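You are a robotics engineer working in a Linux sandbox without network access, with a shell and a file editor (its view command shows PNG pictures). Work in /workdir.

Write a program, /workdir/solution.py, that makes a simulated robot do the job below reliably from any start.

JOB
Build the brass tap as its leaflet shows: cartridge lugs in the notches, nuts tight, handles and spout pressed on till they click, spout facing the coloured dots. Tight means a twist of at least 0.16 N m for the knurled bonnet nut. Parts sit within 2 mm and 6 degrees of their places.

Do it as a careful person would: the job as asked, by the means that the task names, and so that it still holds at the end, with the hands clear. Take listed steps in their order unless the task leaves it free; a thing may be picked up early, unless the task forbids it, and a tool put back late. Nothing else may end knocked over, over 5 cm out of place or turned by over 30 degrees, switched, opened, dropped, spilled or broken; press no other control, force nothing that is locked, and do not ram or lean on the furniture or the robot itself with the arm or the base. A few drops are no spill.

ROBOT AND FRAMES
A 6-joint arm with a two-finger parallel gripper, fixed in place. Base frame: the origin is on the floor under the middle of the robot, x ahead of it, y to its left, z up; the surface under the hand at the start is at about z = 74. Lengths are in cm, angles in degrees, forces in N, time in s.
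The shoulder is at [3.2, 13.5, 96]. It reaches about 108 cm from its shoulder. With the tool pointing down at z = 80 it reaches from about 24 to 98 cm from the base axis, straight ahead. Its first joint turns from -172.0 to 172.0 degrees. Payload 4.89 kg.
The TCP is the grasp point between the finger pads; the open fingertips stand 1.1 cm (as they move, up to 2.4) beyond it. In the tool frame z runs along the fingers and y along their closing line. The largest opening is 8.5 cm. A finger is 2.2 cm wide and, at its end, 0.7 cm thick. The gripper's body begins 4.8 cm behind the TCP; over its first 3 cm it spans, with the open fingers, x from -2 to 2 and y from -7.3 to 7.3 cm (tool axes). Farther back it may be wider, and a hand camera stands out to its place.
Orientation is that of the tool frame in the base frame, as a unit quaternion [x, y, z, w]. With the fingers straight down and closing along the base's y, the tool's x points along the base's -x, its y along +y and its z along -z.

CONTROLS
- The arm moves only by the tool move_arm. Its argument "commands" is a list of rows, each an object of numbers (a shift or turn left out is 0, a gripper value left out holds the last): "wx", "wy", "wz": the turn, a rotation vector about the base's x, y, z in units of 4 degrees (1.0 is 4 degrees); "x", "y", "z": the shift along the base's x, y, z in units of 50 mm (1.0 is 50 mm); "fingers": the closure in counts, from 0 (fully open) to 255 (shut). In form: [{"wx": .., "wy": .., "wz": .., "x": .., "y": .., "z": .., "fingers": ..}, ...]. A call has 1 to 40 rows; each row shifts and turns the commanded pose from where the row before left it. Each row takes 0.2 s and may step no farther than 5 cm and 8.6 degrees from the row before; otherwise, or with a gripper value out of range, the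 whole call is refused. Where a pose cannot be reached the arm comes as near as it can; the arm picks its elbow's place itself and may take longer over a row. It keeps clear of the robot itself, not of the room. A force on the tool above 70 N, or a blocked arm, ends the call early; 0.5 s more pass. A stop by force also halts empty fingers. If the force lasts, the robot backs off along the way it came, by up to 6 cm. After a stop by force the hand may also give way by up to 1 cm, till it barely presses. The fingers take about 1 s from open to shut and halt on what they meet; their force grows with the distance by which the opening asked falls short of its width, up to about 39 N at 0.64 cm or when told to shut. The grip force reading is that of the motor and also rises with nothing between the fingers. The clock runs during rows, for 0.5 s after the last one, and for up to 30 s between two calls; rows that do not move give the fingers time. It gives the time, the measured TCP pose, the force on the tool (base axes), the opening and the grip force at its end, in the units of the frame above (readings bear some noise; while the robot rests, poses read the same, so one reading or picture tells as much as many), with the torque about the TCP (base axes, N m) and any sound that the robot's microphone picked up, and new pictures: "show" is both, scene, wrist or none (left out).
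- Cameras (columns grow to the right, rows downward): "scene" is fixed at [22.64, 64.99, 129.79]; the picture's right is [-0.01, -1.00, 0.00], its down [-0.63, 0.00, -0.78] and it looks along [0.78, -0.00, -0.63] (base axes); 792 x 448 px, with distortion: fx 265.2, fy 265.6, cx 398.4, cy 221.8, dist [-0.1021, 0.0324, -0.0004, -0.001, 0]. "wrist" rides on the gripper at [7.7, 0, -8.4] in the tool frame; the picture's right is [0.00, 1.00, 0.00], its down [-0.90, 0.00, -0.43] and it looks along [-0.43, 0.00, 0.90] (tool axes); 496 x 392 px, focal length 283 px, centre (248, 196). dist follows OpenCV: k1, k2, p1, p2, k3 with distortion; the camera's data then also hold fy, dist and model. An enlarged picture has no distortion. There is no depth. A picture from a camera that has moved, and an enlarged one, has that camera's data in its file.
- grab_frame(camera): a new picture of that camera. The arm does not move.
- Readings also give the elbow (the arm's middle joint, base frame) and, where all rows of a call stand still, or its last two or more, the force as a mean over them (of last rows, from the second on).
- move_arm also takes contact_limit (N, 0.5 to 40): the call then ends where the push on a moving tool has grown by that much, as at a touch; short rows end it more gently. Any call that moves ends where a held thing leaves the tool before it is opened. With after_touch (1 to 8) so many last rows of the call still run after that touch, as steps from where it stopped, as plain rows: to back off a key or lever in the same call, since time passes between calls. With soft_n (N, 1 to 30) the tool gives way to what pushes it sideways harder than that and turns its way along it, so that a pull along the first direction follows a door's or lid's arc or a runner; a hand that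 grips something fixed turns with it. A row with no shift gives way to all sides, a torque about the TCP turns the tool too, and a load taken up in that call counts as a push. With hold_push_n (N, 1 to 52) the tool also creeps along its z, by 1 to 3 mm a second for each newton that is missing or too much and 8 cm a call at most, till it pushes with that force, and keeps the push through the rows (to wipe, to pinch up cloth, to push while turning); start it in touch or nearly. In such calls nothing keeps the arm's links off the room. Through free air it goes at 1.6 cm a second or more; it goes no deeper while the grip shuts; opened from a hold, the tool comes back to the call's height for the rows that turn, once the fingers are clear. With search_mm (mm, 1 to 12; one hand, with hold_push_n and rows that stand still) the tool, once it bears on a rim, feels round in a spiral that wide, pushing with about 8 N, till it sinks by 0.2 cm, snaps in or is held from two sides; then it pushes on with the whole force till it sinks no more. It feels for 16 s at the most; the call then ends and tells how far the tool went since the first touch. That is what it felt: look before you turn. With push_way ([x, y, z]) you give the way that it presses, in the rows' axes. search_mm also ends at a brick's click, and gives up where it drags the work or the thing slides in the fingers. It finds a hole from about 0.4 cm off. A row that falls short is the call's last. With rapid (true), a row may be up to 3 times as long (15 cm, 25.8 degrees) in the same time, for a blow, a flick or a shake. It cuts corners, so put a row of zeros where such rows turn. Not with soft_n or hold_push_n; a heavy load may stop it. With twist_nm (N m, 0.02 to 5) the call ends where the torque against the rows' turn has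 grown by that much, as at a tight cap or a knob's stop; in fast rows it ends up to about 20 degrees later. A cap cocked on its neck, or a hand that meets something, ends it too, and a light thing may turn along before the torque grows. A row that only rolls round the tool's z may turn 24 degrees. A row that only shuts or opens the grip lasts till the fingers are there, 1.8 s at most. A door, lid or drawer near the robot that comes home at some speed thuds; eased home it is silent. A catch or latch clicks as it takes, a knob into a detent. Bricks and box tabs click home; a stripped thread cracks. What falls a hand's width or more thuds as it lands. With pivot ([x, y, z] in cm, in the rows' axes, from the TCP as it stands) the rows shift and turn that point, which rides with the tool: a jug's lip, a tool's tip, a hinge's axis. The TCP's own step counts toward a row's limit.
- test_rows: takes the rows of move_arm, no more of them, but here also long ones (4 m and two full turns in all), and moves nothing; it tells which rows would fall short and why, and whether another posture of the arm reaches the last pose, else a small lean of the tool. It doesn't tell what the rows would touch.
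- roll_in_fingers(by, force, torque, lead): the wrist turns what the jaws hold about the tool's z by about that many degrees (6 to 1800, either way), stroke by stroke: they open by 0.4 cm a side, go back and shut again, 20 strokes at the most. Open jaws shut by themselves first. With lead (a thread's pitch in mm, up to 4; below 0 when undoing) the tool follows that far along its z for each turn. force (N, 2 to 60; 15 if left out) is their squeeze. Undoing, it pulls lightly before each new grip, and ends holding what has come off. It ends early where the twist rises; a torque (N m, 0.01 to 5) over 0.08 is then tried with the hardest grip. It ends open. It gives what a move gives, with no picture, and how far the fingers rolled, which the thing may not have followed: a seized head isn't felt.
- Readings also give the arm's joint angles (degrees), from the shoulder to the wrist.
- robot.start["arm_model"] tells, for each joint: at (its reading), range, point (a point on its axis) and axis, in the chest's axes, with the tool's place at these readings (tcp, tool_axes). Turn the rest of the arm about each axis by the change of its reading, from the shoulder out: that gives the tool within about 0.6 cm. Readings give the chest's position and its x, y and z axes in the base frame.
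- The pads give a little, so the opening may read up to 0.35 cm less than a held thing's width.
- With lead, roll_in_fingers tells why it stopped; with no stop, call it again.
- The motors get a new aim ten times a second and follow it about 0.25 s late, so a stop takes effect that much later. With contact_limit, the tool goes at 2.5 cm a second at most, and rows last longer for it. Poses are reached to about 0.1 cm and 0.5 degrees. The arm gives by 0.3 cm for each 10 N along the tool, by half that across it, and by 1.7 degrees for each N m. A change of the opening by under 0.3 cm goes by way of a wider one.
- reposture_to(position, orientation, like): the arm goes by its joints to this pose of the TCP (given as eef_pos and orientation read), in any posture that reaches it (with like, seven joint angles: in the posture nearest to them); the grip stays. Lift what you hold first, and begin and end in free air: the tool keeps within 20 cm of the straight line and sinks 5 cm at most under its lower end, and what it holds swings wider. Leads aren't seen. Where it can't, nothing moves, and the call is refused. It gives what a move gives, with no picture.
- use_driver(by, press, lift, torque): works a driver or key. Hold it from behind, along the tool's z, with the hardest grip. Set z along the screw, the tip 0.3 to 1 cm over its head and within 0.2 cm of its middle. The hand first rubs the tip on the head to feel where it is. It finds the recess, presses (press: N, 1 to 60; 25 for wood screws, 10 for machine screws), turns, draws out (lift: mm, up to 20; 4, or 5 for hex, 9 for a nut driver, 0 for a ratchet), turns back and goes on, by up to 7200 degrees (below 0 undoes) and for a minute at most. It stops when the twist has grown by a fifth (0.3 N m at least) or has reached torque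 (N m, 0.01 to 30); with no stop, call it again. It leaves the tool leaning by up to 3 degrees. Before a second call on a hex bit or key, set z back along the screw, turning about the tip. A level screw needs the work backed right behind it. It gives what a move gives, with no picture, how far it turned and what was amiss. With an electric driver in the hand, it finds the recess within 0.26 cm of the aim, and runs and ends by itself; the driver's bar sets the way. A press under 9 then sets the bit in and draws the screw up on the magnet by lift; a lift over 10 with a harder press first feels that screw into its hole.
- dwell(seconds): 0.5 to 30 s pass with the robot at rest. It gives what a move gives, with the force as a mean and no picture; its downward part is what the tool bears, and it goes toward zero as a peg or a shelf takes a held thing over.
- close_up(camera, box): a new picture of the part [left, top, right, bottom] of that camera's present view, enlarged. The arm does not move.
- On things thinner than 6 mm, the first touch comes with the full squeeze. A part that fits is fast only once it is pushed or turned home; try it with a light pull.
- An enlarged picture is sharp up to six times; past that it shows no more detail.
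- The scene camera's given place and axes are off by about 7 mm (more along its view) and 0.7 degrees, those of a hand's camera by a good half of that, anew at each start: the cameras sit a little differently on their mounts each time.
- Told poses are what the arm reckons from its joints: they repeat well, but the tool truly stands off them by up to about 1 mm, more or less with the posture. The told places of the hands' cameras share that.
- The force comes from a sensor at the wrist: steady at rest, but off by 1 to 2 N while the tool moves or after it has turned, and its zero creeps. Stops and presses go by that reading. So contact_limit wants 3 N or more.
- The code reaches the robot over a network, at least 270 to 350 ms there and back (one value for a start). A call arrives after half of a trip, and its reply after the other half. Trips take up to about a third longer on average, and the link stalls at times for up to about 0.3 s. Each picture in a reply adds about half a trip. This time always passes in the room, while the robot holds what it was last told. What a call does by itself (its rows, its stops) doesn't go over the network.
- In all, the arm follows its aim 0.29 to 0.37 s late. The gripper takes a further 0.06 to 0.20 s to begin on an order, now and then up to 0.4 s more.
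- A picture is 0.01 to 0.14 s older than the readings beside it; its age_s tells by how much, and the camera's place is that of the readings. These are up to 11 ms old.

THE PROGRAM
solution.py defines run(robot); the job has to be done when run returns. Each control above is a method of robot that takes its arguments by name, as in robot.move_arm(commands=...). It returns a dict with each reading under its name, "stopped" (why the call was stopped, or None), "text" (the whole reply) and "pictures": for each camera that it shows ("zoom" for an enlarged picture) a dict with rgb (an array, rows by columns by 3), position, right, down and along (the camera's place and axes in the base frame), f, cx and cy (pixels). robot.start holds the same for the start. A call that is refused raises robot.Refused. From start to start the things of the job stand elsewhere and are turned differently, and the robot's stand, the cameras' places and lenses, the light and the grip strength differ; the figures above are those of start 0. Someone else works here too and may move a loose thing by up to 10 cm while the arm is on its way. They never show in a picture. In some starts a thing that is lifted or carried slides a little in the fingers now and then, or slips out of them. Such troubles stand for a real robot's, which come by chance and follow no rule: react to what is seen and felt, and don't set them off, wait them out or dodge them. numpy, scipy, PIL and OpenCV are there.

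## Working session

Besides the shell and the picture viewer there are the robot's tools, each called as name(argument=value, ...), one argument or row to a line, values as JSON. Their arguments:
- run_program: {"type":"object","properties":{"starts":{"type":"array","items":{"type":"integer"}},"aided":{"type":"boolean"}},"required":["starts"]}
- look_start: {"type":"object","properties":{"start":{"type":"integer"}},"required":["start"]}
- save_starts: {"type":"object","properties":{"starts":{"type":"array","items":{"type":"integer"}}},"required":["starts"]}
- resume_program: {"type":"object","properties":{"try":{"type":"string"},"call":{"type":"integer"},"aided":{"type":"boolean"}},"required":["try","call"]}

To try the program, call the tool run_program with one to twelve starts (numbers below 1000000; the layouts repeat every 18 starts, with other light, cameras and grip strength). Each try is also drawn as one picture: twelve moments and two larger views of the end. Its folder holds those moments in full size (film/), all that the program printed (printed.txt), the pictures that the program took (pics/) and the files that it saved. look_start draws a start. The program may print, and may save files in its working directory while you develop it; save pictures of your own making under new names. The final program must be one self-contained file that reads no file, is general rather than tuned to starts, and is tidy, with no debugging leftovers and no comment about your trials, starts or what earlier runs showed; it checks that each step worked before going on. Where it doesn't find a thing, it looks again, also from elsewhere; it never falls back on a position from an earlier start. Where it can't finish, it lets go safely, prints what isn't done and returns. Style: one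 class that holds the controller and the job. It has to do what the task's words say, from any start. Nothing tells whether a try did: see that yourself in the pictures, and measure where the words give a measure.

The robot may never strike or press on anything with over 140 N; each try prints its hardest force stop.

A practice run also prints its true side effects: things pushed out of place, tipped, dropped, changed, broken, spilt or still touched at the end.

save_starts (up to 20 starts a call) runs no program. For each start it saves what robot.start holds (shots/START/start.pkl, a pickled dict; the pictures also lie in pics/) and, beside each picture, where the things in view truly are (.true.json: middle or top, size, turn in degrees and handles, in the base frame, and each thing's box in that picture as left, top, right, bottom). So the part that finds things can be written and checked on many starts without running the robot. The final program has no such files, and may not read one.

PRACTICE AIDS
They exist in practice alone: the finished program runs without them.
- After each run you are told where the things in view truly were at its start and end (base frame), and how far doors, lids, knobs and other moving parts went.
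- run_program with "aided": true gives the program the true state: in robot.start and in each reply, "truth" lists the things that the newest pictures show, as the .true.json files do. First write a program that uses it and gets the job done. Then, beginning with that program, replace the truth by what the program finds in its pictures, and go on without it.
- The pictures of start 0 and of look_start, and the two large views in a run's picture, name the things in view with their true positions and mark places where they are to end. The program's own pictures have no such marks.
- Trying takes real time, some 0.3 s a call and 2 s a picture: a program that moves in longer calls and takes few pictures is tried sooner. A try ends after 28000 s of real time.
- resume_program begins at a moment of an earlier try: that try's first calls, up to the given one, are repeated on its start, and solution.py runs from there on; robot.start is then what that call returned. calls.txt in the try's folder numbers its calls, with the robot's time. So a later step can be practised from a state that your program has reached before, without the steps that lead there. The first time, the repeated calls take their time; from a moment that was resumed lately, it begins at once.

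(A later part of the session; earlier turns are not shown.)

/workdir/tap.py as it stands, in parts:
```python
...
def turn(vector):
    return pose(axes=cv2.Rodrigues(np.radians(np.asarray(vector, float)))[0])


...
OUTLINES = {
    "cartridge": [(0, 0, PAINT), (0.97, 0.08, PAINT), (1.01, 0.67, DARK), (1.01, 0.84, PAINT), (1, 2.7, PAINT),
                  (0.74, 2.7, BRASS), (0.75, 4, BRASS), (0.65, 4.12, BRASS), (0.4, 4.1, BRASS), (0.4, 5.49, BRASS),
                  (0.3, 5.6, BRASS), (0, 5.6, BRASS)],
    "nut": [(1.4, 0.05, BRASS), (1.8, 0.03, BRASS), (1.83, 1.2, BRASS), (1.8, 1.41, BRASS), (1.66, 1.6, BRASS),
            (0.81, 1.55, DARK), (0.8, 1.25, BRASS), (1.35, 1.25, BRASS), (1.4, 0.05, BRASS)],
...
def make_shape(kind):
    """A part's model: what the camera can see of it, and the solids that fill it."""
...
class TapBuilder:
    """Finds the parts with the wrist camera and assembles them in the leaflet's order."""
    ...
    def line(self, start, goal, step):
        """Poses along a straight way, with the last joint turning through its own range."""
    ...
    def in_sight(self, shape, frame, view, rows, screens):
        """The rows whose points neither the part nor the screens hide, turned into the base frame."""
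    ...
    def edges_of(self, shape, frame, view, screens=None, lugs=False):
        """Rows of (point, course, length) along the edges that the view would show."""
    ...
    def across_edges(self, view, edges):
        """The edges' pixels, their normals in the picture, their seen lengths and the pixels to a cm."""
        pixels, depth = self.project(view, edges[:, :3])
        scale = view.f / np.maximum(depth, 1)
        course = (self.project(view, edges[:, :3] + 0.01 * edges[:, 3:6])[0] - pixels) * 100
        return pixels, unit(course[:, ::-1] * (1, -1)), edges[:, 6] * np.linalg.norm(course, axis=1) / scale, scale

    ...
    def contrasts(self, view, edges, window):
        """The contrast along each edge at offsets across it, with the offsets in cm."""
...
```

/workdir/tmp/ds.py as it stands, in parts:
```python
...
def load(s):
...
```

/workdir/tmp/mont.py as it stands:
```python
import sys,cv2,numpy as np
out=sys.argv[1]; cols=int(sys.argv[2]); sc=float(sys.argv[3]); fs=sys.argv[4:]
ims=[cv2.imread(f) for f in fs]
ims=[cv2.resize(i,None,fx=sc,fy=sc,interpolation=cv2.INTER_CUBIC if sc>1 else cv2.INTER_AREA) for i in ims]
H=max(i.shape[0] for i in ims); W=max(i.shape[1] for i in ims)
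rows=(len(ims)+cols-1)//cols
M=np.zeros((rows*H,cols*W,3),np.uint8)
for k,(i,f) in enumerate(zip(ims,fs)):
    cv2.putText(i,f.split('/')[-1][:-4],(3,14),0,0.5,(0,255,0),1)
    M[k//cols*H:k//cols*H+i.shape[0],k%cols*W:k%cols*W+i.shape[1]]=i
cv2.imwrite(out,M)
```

```bash
cd /workdir && cut -c1-200 runs/021_start3/log.txt | grep -v "close_up\|grab_frame\|KEYS" | tail -26; echo; grep -v "^  " runs/021_start1/log.txt | grep -v "KEYS\|WITHDRAW\|LET_GO\|INSPECT" | cut -c1-170; grep -c INSPECT runs/021_start1/log.txt; ls runs/021_start3/pics | head -70 | tr '\n' ' '
```

```text
  295 move_arm t709 {} 1 [63.58, -22.31, 84.51] F [-1.8, -1.3, 1.9] T [-0.04, -0.04, -0.15] w 6.53 
  297 move_arm t711 {} 1 [63.58, -22.31, 84.51] F [-1.7, -0.9, 1.7] T [-0.05, -0.02, -0.14] w 3.92 
  298 move_arm t713 {} 3 [63.45, -19.45, 81.35] F [-1.6, -1.4, 1.7] T [0.01, -0.03, -0.14] w 3.92 
  299 move_arm t716 {'contact_limit': 6} 10 [63.37, -16.22, 78.34] F [-0.3, 0.9, 0.5] T [-0.14, -0.03, -0.03] w 3.92 
  300 move_arm t717 {} 1 [63.38, -16.23, 78.32] F [-0.3, 0.1, 1.0] T [-0.09, -0.01, -0.01] w 1.89 
WITHDRAW
  301 move_arm t719 {} 3 [63.45, -16.29, 80.82] F [-0.1, 0.7, -3.2] T [0.06, -0.08, -0.02] w 1.89 
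  302 move_arm t720 {} 2 [63.35, -16.17, 85.12] F [0.3, 0.7, -2.2] T [-0.03, -0.02, 0.03] w 1.89 
HAND spout True [34.36, 0.93, 0.82] shift [-0.21, -0.01, 0.03] turn [0.0, -0.3, -0.2] vs truth ([-0.21, -5.56, -0.15], 90, -143.0, 0.6)
LOWER_ONTO_TAP spout None
  304 move_arm t723 {} 4 [63.37, -16.15, 98.4] F [-0.1, 0.5, -2.6] T [0.0, -0.09, -0.02] w 1.89 
  305 move_arm t726 {} 12 [57.04, 12.51, 98.37] F [3.0, 0.6, -5.8] T [-0.4, -0.01, -0.37] w 1.89 
HAND spout True [33.48, 0.86, 0.89] shift [0.01, 0.01, -0.04] turn [0.0, 0.2, -0.0] vs truth ([-0.27, -0.08, 5.66], 0, -89.0, 0.4)
  307 move_arm t728 {} 3 [56.94, 12.55, 96.6] F [2.8, 1.1, -6.6] T [-0.55, -0.01, -0.33] w 1.89 
  308 move_arm t734 {'contact_limit': 5} 28 [56.91, 12.53, 93.14] F [-0.5, -0.1, -0.8] T [-0.01, -0.03, -0.02] w 1.89 ["stopped in row 28: the force on the tool changed by as much as was asked; the co
LEVEL 7.53 off [-0.03, -0.04]
  309 move_arm t736 {'contact_limit': 6} 10 [56.92, 12.49, 93.05] F [0.3, -3.3, -2.2] T [0.02, 0.05, 0.06] w 1.89 ['heard: snap', "stopped in row 5: the force on the tool changed by as much as was ask
LET_GO spout
  310 move_arm t738 {} 1 [56.94, 12.56, 93.12] F [0.3, 0.2, 0.1] T [0.0, 0.04, -0.04] w 3.52 
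WITHDRAW 6.0
  311 move_arm t739 {} 3 [56.91, 12.55, 95.57] F [-0.5, 0.4, -0.4] T [-0.07, -0.04, 0.03] w 3.52 
  312 move_arm t741 {} 2 [56.9, 12.54, 99.15] F [-0.4, 0.0, -0.8] T [-0.07, 0.01, -0.04] w 3.52 ['heard: pop']
CHECK_SEAT spout None
  313 move_arm t743 {} 1 [57.01, 12.52, 99.15] F [-0.4, 0.6, 0.2] T [-0.02, -0.04, 0.04] w 8.51 
SEAT spout [-0.08, -0.08, -0.06] tilt 0.1 yaw -0.3 [0.0, 0.0, 0.0] {'name': 'brass spout', 'centre': [52.3, 11.5, 97.6], 'size': [3.5, 13.0, 21.5], 'yaw': -89.0, 'tilt': 0, 'foot_top_z': [86.8, 108.4]
cpu 38.090565348

SURVEY [(2, -26), (2, 0), (2, 28), (15, 30), (15, 3), (15, -24)]
IDENT [0.6, -32.2, 4.0] 2 None
IDENT [0.6, -32.2, 4.0] 3 ('spout', None, 89.1)
IDENT [14.2, 1.9, 3.0] 2 ('handle', 'blue', 0.0)
IDENT [10.6, 7.7, 2.5] 2 ('nut', None, 0.0)
IDENT [15.9, 14.7, 2.0] 2 ('nut', None, 0.0)
IDENT [9.2, -11.0, 2.5] 2 ('collar', None, 0.0)
IDENT [-2.3, 27.4, 2.5] 2 ('cartridge', 'blue', 0.0)
IDENT [8.8, 2.2, 4.0] 2 ('cartridge', 'red', 0.0)
SURVEY [(2, -26), (2, 0), (2, 28), (15, 30), (15, 3), (15, -24)]
SURVEY [(-14, -24), (-14, 0), (-14, 24), (-6, 47), (16, 47), (28, 34), (28, -34), (6, -46)]
FIT_PART cartridge red
PICK_UP cartridge
HAND cartridge True [17.94, 0.94, 0.61] shift [-0.04, -0.04, 0.03] turn [1.2, -0.5, 0.5] vs truth ([0.08, 0.06, -0.03], 1, -142.0, 37.8)
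LOWER_ONTO_TAP cartridge red
HAND cartridge True [18.08, 0.95, 0.6] shift [0.0, 0.0, 0.02] turn [-0.1, 0.3, 0.3] vs truth ([0.11, -0.04, 0.02], 0, -89.0, 89.7)
LEVEL 7.08 off [-0.02, 7.44]
DROP_LUGS cartridge
LEVEL 7.08 off [-0.02, 7.44]
CHECK_SEAT cartridge red
SEAT cartridge [-0.02, 0.04, -0.01] tilt 0.2 yaw -0.3 [26.22, 0.89, 0.75] {'name': 'red valve cartridge', 'centre': [61.9, 24.0, 83.9], 'size': [2.6, 2.0, 5.6], 'yaw': -8
FIT_PART cartridge blue
PICK_UP cartridge
HAND cartridge True [18.47, 0.96, 0.65] shift [-0.03, -0.0, -0.0] turn [1.0, -0.3, 89.8] vs truth ([0.19, 0.02, -0.01], 1, 123.0, -147.6)
PUT_DOWN cartridge
IDENT [-3.3, 26.9, 4.0] 2 ('cartridge', 'blue', 0.0)
PICK_UP cartridge
HAND cartridge True [17.32, 0.96, 0.5] shift [-0.1, -0.0, 0.01] turn [0.7, -0.1, -7.0] vs truth ([0.14, 0.07, -0.09], 1, -153.0, 26.8)
LOWER_ONTO_TAP cartridge blue
HAND cartridge True [15.58, 0.94, 0.33] shift [0.01, 0.0, 0.01] turn [0.0, 0.2, -0.3] vs truth ([0.09, -0.0, -0.07], 0, -90.0, 90.0)
LEVEL 7.0 off [-0.07, -7.45]
DROP_LUGS cartridge
LEVEL 7.0 off [-0.07, -7.45]
CHECK_SEAT cartridge blue
SEAT cartridge [0.02, 0.06, -0.05] tilt 0.2 yaw 0.1 [22.87, 0.86, 0.54] {'name': 'blue valve cartridge', 'centre': [61.9, 9.0, 83.9], 'size': [2.6, 2.0, 5.6], 'yaw': -89.
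FIT_PART nut red
PICK_UP nut
HAND nut True [24.83, 0.83, 0.76] shift [0.08, 0.04, 0.04] turn [-0.2, 0.3, 0.0] vs truth ([0.19, 0.0, -0.04], 0, 94.0, 72.0)
LOWER_ONTO_TAP nut red
HAND nut True [27.95, 0.89, 0.82] shift [-0.01, 0.0, 0.01] turn [-0.0, -0.2, 0.0] vs truth ([0.15, 0.11, -0.0], 0, 97.0, 74.6)
LEVEL 9.04 off [-0.02, 7.57]
SCREW_DOWN nut
CHECK_SEAT nut red
SEAT nut [-0.05, 0.0, 0.04] tilt 0.4 yaw 0.0 [50.86, 0.77, 0.93] {'name': 'knurled bonnet nut', 'centre': [61.9, 24.0, 83.4], 'size': [3.5, 3.5, 1.6], 'yaw': 98.0, 'tilt'
FIT_PART nut blue
PICK_UP nut
HAND nut True [22.49, 0.79, 0.73] shift [0.04, 0.03, 0.04] turn [0.2, 0.7, -0.0] vs truth ([0.08, 0.02, 0.0], 0, -132.0, -0.4)
LOWER_ONTO_TAP nut blue
HAND nut True [24.11, 0.82, 0.78] shift [0.14, 0.01, 0.07] turn [-0.1, 1.1, 0.1] vs truth ([0.01, 0.09, 0.18], 1, -148.0, -14.9)
FEEL_FOR_HOLE
LEVEL 9.14 off [-0.04, -7.46]
SCREW_DOWN nut
CHECK_SEAT nut blue
SEAT nut [-0.04, 0.01, 0.01] tilt 0.8 yaw -0.0 [49.69, 0.76, 0.92] {'name': 'knurled bonnet nut', 'centre': [61.9, 9.0, 83.4], 'size': [3.5, 3.5, 1.6], 'yaw': -144.0, 'ti
FIT_PART handle red
SURVEY [(np.float64(0.38146843706849154), np.float64(-7.033701288502057))]
SURVEY [(2, -26), (2, 0), (2, 28), (15, 30), (15, 3), (15, -24)]
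SURVEY [(-14, -24), (-14, 0), (-14, 24), (-6, 47), (16, 47), (28, 34), (28, -34), (6, -46)]
FIT_PART handle red
SURVEY [(np.float64(-2.910038578235742), np.float64(9.402589039790481))]
SURVEY [(2, -26), (2, 0), (2, 28), (15, 30), (15, 3), (15, -24)]
SURVEY [(-14, -24), (-14, 0), (-14, 24), (-6, 47), (16, 47), (28, 34), (28, -34), (6, -46)]
IDENT [-4.2, 16.1, 1.5] 2 ('handle', 'red', 0.0)
PICK_UP handle
HAND handle True [26.31, 0.83, 0.71] shift [-0.0, 0.03, 0.04] turn [0.1, -0.2, 0.0] vs truth ([0.15, 0.03, -0.07], 0, -99.0, -0.2)
LOWER_ONTO_TAP handle red
HAND handle True [30.79, 0.86, 0.91] shift [-0.0, -0.0, 0.02] turn [0.0, 0.2, 0.0] vs truth ([0.19, 0.06, -0.09], 0, -159.0, -59.8)
LEVEL 10.37 off [0.01, 7.5]
CHECK_SEAT handle red
SEAT handle [-0.02, -0.05, -0.03] tilt 0.3 yaw -59.8 [63.0, 0.88, 0.82] {'name': 'red tap handle', 'centre': [61.9, 24.0, 86.0], 'size': [3.7, 3.7, 3.1], 'yaw': -159.0, '
FIT_PART handle blue
PICK_UP handle
HAND handle True [26.13, 0.83, 0.7] shift [-0.01, 0.02, 0.28] turn [0.3, 0.1, -0.0] vs truth ([0.09, 0.02, -0.12], 0, -144.0, -0.4)
LOWER_ONTO_TAP handle blue
HAND handle True [29.52, 0.85, 0.85] shift [0.0, -0.0, -0.0] turn [0.1, 0.1, -0.0] vs truth ([0.16, 0.01, -0.09], 0, -143.0, 0.1)
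LEVEL 10.33 off [0.03, -7.48]
CHECK_SEAT handle blue
SEAT handle [-0.0, -0.02, 0.02] tilt 0.6 yaw 0.1 [60.48, 0.85, 0.81] {'name': 'blue tap handle', 'centre': [62.0, 9.0, 86.0], 'size': [3.7, 3.7, 3.1], 'yaw': -143.0, 'til
FIT_PART collar None
PICK_UP collar
HAND collar True [31.34, 0.83, 0.85] shift [-0.07, 0.03, -0.02] turn [0.2, -0.8, 0.1] vs truth ([0.09, 0.05, -0.05], 0, 178.0, -0.7)
LOWER_ONTO_TAP collar None
HAND collar True [32.32, 0.83, 0.89] shift [0.0, -0.0, -0.01] turn [0.1, 0.1, 0.0] vs truth ([0.07, 0.08, -0.06], 0, -152.0, 29.8)
LEVEL 7.08 off [0.0, -0.02]
CHECK_SEAT collar None
SEAT collar [0.0, -0.06, -0.03] tilt 0.3 yaw 29.8 [44.18, 0.59, 0.88] {'name': 'spout collar', 'centre': [62.0, 16.4, 82.1], 'size': [4.4, 4.4, 2.1], 'yaw': -152.0, 'tilt
FIT_PART spout None
PICK_UP spout
HAND spout True [33.48, 0.94, 0.72] shift [0.07, -0.04, -0.05] turn [0.0, 0.3, -0.5] vs truth ([-0.1, -5.68, -0.06], 90, -47.0, -0.2)
LOWER_ONTO_TAP spout None
HAND spout True [31.16, 0.85, 0.8] shift [0.02, 0.03, -0.05] turn [-0.0, 0.4, 0.0] vs truth ([-0.09, -0.05, 5.64], 0, -91.0, -0.0)
LEVEL 7.42 off [-0.09, -0.12]
CHECK_SEAT spout None
SEAT spout [0.0, -0.11, -0.18] tilt 0.3 yaw -0.0 [0.0, 0.0, 0.0] {'name': 'brass spout', 'centre': [57.2, 16.6, 97.8], 'size': [3.5, 13.0, 21.5], 'yaw': -91.0, 'tilt': 0,
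cpu 57.631069563000004
81
000_scene.json 000_scene.png 000_wrist.json 000_wrist.png 003_zoom.json 003_zoom.png 004_zoom.json 004_zoom.png 007_zoom.json 007_zoom.png 008_zoom.json 008_zoom.png 010_zoom.json 010_zoom.png 011_zoom.json 011_zoom.png 014_zoom.json 014_zoom.png 015_zoom.json 015_zoom.png 018_zoom.json 018_zoom.png 019_zoom.json 019_zoom.png 021_zoom.json 021_zoom.png 022_zoom.json 022_zoom.png 025_zoom.json 025_zoom.png 026_zoom.json 026_zoom.png 029_wrist.json 029_wrist.png 031_wrist.json 031_wrist.png 034_wrist.json 034_wrist.png 036_wrist.json 036_wrist.png 039_wrist.json 039_wrist.png 041_wrist.json 041_wrist.png 044_zoom.json 044_zoom.png 046_zoom.json 046_zoom.png 049_zoom.json 049_zoom.png 051_zoom.json 051_zoom.png 055_zoom.json 055_zoom.png 057_zoom.json 057_zoom.png 060_zoom.json 060_zoom.png 062_zoom.json 062_zoom.png 065_zoom.json 065_zoom.png 069_zoom.json 069_zoom.png 071_zoom.json 071_zoom.png 074_zoom.json 074_zoom.png 076_zoom.json 076_zoom.png 
```

```bash
cd /workdir && cut -c1-170 runs/021_start1/log.txt | grep -v "close_up\|grab_frame\|KEYS" | tail -12; P=runs/021_start3/pics; python3 tmp/mont.py tmp/m.png 4 0.65 $P/078_zoom.png $P/080_zoom.png $P/094_zoom.png $P/096_zoom.png $P/114_zoom.png $P/116_zoom.png $P/088_wrist.png $P/090_wrist.png
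```

```text
  543 move_arm t1104 {'contact_limit': 5} 27 [61.88, 17.41, 93.16] F [0.2, 0.1, -2.0] T [-0.03, -0.05, -0.03] w 1.87 ["stopped in row 27: the force on the tool changed by
LEVEL 7.42 off [-0.09, -0.12]
  544 move_arm t1106 {'contact_limit': 6} 10 [61.99, 17.44, 93.06] F [1.4, 0.6, -3.9] T [-0.01, 0.0, 0.07] w 1.87 ['heard: snap', "stopped in row 5: the force on the tool
LET_GO spout
  545 move_arm t1108 {} 1 [61.96, 17.43, 93.16] F [-0.3, -0.1, 0.8] T [0.08, -0.03, 0.03] w 3.53 
WITHDRAW 6.0
  546 move_arm t1110 {} 3 [61.87, 17.37, 95.62] F [-0.7, 0.1, -0.2] T [-0.02, -0.06, 0.07] w 3.53 
  547 move_arm t1111 {} 2 [61.82, 17.58, 98.87] F [-4.8, 3.9, -9.5] T [-0.07, -0.27, -0.03] w 3.56 
CHECK_SEAT spout None
  548 move_arm t1114 {} 1 [61.71, 17.58, 98.87] F [0.4, 0.2, -0.2] T [-0.03, 0.05, -0.05] w 8.53 
SEAT spout [0.0, -0.11, -0.18] tilt 0.3 yaw -0.0 [0.0, 0.0, 0.0] {'name': 'brass spout', 'centre': [57.2, 16.6, 97.8], 'size': [3.5, 13.0, 21.5], 'yaw': -91.0, 'tilt': 0,
cpu 57.631069563000004[ WARN:0@0.006] global loadsave.cpp:275 findDecoder imread_('runs/021_start3/pics/078_zoom.png'): can't open/read file: check file path/integrity
[ WARN:0@0.006] global loadsave.cpp:275 findDecoder imread_('runs/021_start3/pics/080_zoom.png'): can't open/read file: check file path/integrity
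[ WARN:0@0.006] global loadsave.cpp:275 findDecoder imread_('runs/021_start3/pics/094_zoom.png'): can't open/read file: check file path/integrity
[ WARN:0@0.006] global loadsave.cpp:275 findDecoder imread_('runs/021_start3/pics/096_zoom.png'): can't open/read file: check file path/integrity
[ WARN:0@0.006] global loadsave.cpp:275 findDecoder imread_('runs/021_start3/pics/114_zoom.png'): can't open/read file: check file path/integrity
[ WARN:0@0.006] global loadsave.cpp:275 findDecoder imread_('runs/021_start3/pics/116_zoom.png'): can't open/read file: check file path/integrity
[ WARN:0@0.006] global loadsave.cpp:275 findDecoder imread_('runs/021_start3/pics/088_wrist.png'): can't open/read file: check file path/integrity
[ WARN:0@0.006] global loadsave.cpp:275 findDecoder imread_('runs/021_start3/pics/090_wrist.png'): can't open/read file: check file path/integrity
Traceback (most recent call last):
  File "/workdir/tmp/mont.py", line 4, in <module>
    ims=[cv2.resize(i,None,fx=sc,fy=sc,interpolation=cv2.INTER_CUBIC if sc>1 else cv2.INTER_AREA) for i in ims]
         ~~~~~~~~~~^^^^^^^^^^^^^^^^^^^^^^^^^^^^^^^^^^^^^^^^^^^^^^^^^^^^^^^^^^^^^^^^^^^^^^^^^^^^^^
cv2.error: OpenCV(4.12.0) /io/opencv/modules/imgproc/src/resize.cpp:4208: error: (-215:Assertion failed) !ssize.empty() in function 'resize'
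```

View /workdir/tmp/m.png

```text
The path /workdir/tmp/m.png does not exist. Please provide a valid path.
```

```bash
cd /workdir && ls runs/021_start3/pics/*.png | wc -l; ls runs/021_start3/pics/*.png | tail -40 | xargs -n1 basename | tr '\n' ' '; ls runs/021_start3
```

```text
100
139_zoom.png 141_zoom.png 147_zoom.png 155_zoom.png 157_zoom.png 168_zoom.png 170_zoom.png 174_zoom.png 181_zoom.png 186_zoom.png 196_zoom.png 198_zoom.png 202_zoom.png 209_zoom.png 211_zoom.png 226_zoom.png 228_zoom.png 232_zoom.png 240_zoom.png 243_zoom.png 257_zoom.png 259_zoom.png 262_zoom.png 269_zoom.png 272_zoom.png 282_zoom.png 284_zoom.png 287_zoom.png 294_zoom.png 297_zoom.png 306_zoom.png 308_zoom.png 311_zoom.png 319_zoom.png 323_zoom.png 331_zoom.png 333_zoom.png 339_zoom.png 346_zoom.png 349_zoom.png calls.txt
film
film.png
log.txt
pics
printed.txt
saved.pkl
solution.py
v128_hand_cartridge.jpg
v130_hand_cartridge.jpg
v141_seat_cartridge.jpg
v151_hand_cartridge.jpg
v155_hand_cartridge.jpg
v166_seat_cartridge.jpg
v176_hand_nut.jpg
v178_hand_nut.jpg
v192_seat_nut.jpg
v203_hand_nut.jpg
v206_hand_nut.jpg
v220_seat_nut.jpg
v230_hand_handle.jpg
v233_hand_handle.jpg
v244_seat_handle.jpg
v254_hand_handle.jpg
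v256_hand_handle.jpg
v267_seat_handle.jpg
v277_hand_collar.jpg
v281_hand_collar.jpg
v291_seat_collar.jpg
v303_hand_spout.jpg
v306_hand_spout.jpg
```

```bash
cd /workdir && head -5 runs/021_start3/calls.txt; P=runs/021_start3/pics; L=($(ls $P/*.png)); python3 tmp/mont.py tmp/m.png 4 0.65 ${L[34]} ${L[35]} ${L[40]} ${L[42]} ${L[43]} ${L[44]} ${L[52]} ${L[53]}
```

```text
1 1.0 s move_arm
2 3.6 s move_arm
3 4.0 s close_up
4 4.5 s close_up
5 6.3 s move_arm
```

View /workdir/tmp/m.png

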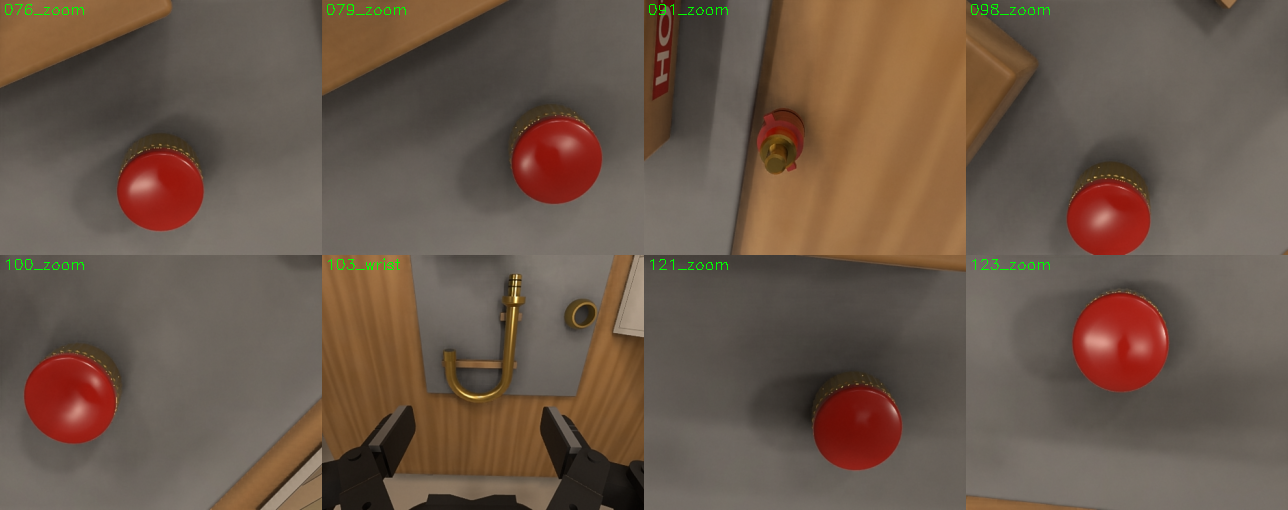

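```bash
cd /workdir && ls runs/021_start1/v*cartridge*; python3 - <<'E'
import cv2,glob,numpy as np
a=sorted(glob.glob('runs/021_start1/v*hand_cartridge*'))
r1=np.hstack([cv2.imread(f) for f in (a[1],a[2],a[4],'runs/021_start3/v306_hand_spout.jpg')])
r2=np.hstack([cv2.imread(f) for f in ('runs/021_start3/v166_seat_cartridge.jpg','runs/021_start3/v291_seat_collar.jpg')])
cv2.imwrite('tmp/m.png',cv2.resize(np.vstack([r1,r2]),None,fx=.8,fy=.8,interpolation=cv2.INTER_AREA))
E
```

```text
runs/021_start1/v166_hand_cartridge.jpg
runs/021_start1/v168_hand_cartridge.jpg
runs/021_start1/v178_seat_cartridge.jpg
runs/021_start1/v188_hand_cartridge.jpg
runs/021_start1/v209_hand_cartridge.jpg
runs/021_start1/v213_hand_cartridge.jpg
runs/021_start1/v223_seat_cartridge.jpg
```

View /workdir/tmp/m.png

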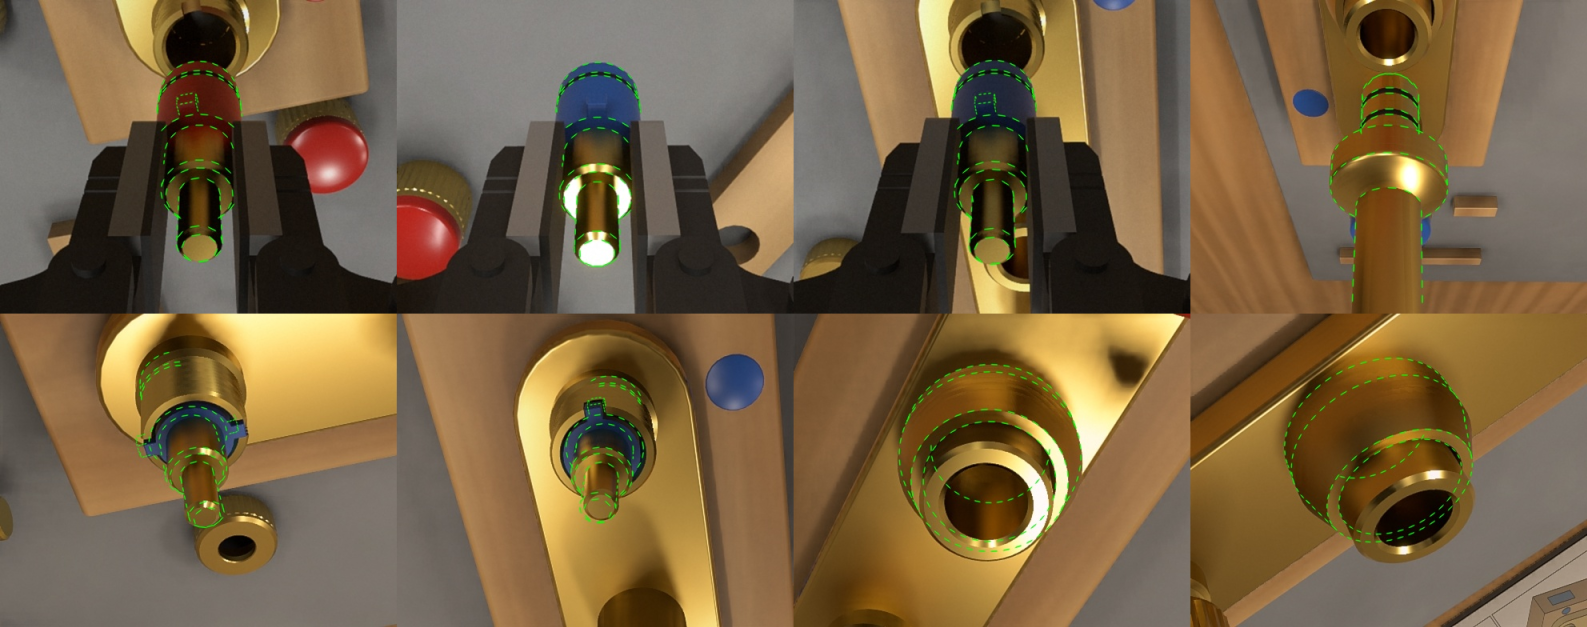

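```bash
cd /workdir && export OMP_NUM_THREADS=1 OPENBLAS_NUM_THREADS=1 && cat > tmp/sv.py <<'E'
import sys,pickle,glob,cv2,numpy as np
sys.path.insert(0,'/workdir')
from tap import *
def builder():
    b=TapBuilder.__new__(TapBuilder); b.shapes={k:make_shape(k) for k in OUTLINES}; b.loose=[]; b.fitted=[]; b.held=None; b.leaflet=None; return b
def view(d): return Record(rgb=cv2.imdecode(d['jpg'],1),cache={},**{k:v for k,v in d.items() if k!='jpg'})
def saved(pat,what,kind=None):
    for f in sorted(glob.glob(pat+'/saved.pkl')):
        for e in pickle.load(open(f,'rb')):
            if e['what']==what and kind in (None,e.get('kind')): yield f.split('/')[-2],e
def draw(b,kind,F,v,screens=()):
    im=v.rgb.copy(); e=b.edges_of(b.shapes[kind],F,v,list(screens),True)
    if len(e):
        px,n,L,sc=b.across_edges(v,e)
        for p,nn,l,q in zip(px,n,L,sc):
            t=nn[::-1]*(1,-1)*l*q*.25
            cv2.line(im,tuple(np.round((p-t)*16).astype(int)),tuple(np.round((p+t)*16).astype(int)),(0,255,0),1,cv2.LINE_AA,4)
    return im[...,::-1]
def yaw(F): return np.degrees(np.arctan2(F[1,0],F[0,0]))
E
cat > tmp/l1.py <<'E'
from sv import *
b=builder(); sh=b.shapes['cartridge']
for run,e in saved('runs/021*','hand','cartridge'):
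    v=view(e['view']); F=v.tool@e['after']; F=F@turn((e['truth']['yaw']-yaw(F))*Z)
    out=[]
    for spin in range(-24,25,3):
        T=F@turn(spin*Z); ed=b.in_sight(sh,T,v,sh.lugs,[]); L=b.across_edges(v,ed)[2]; c=b.contrasts(v,ed,0.02)[0].max(1)
        out.append(L@np.minimum(c,.2)/L.sum())
    print(run,e['colour'],len(ed),np.round(np.array(out)*100).astype(int))
E
PYTHONPATH=tmp python3 tmp/l1.py
```

```text
Traceback (most recent call last):
  File "/workdir/tmp/l1.py", line 1, in <module>
    from sv import *
  File "/workdir/tmp/sv.py", line 1, in <module>
    import sys,pickle,glob,cv2,numpy as np
ModuleNotFoundError: No module named 'cv2'
```

```bash
cd /workdir && echo $PYTHONPATH; export OMP_NUM_THREADS=1 OPENBLAS_NUM_THREADS=1; python3 tmp/l1.py
```

```text
021_start1 red 14 [ 4  8  8  4  3  4  4 13 17 10  6  6  4  5 10  8  6]
021_start1 red 14 [ 6  8  8  4  4  5  8 16 17  9  6  5  4  6  8  8  5]
021_start1 blue 21 [2 3 3 2 2 2 3 5 7 4 3 2 2 3 3 3 3]
021_start1 blue 17 [ 2  5  6  3  2  2  3  8 14  8  4  3  3  4  7  8  5]
021_start1 blue 17 [ 3  6  7  4  3  3  3  8 14  8  3  3  3  3  6  8  6]
021_start3 red 21 [ 3  4  4  3  3  3  5  7 12  7  4  4  3  4  6  6  3]
021_start3 red 21 [ 3  5  6  3  3  3  4  7 16 10  5  4  4  4  7  4  3]
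021_start3 blue 21 [ 2  3  4  2  2  2  2  7 11  4  2  2  1  3  4  4  3]
021_start3 blue 21 [ 2  3  4  3  2  2  3  4 12  7  3  2  2  2  4  4  3]
```

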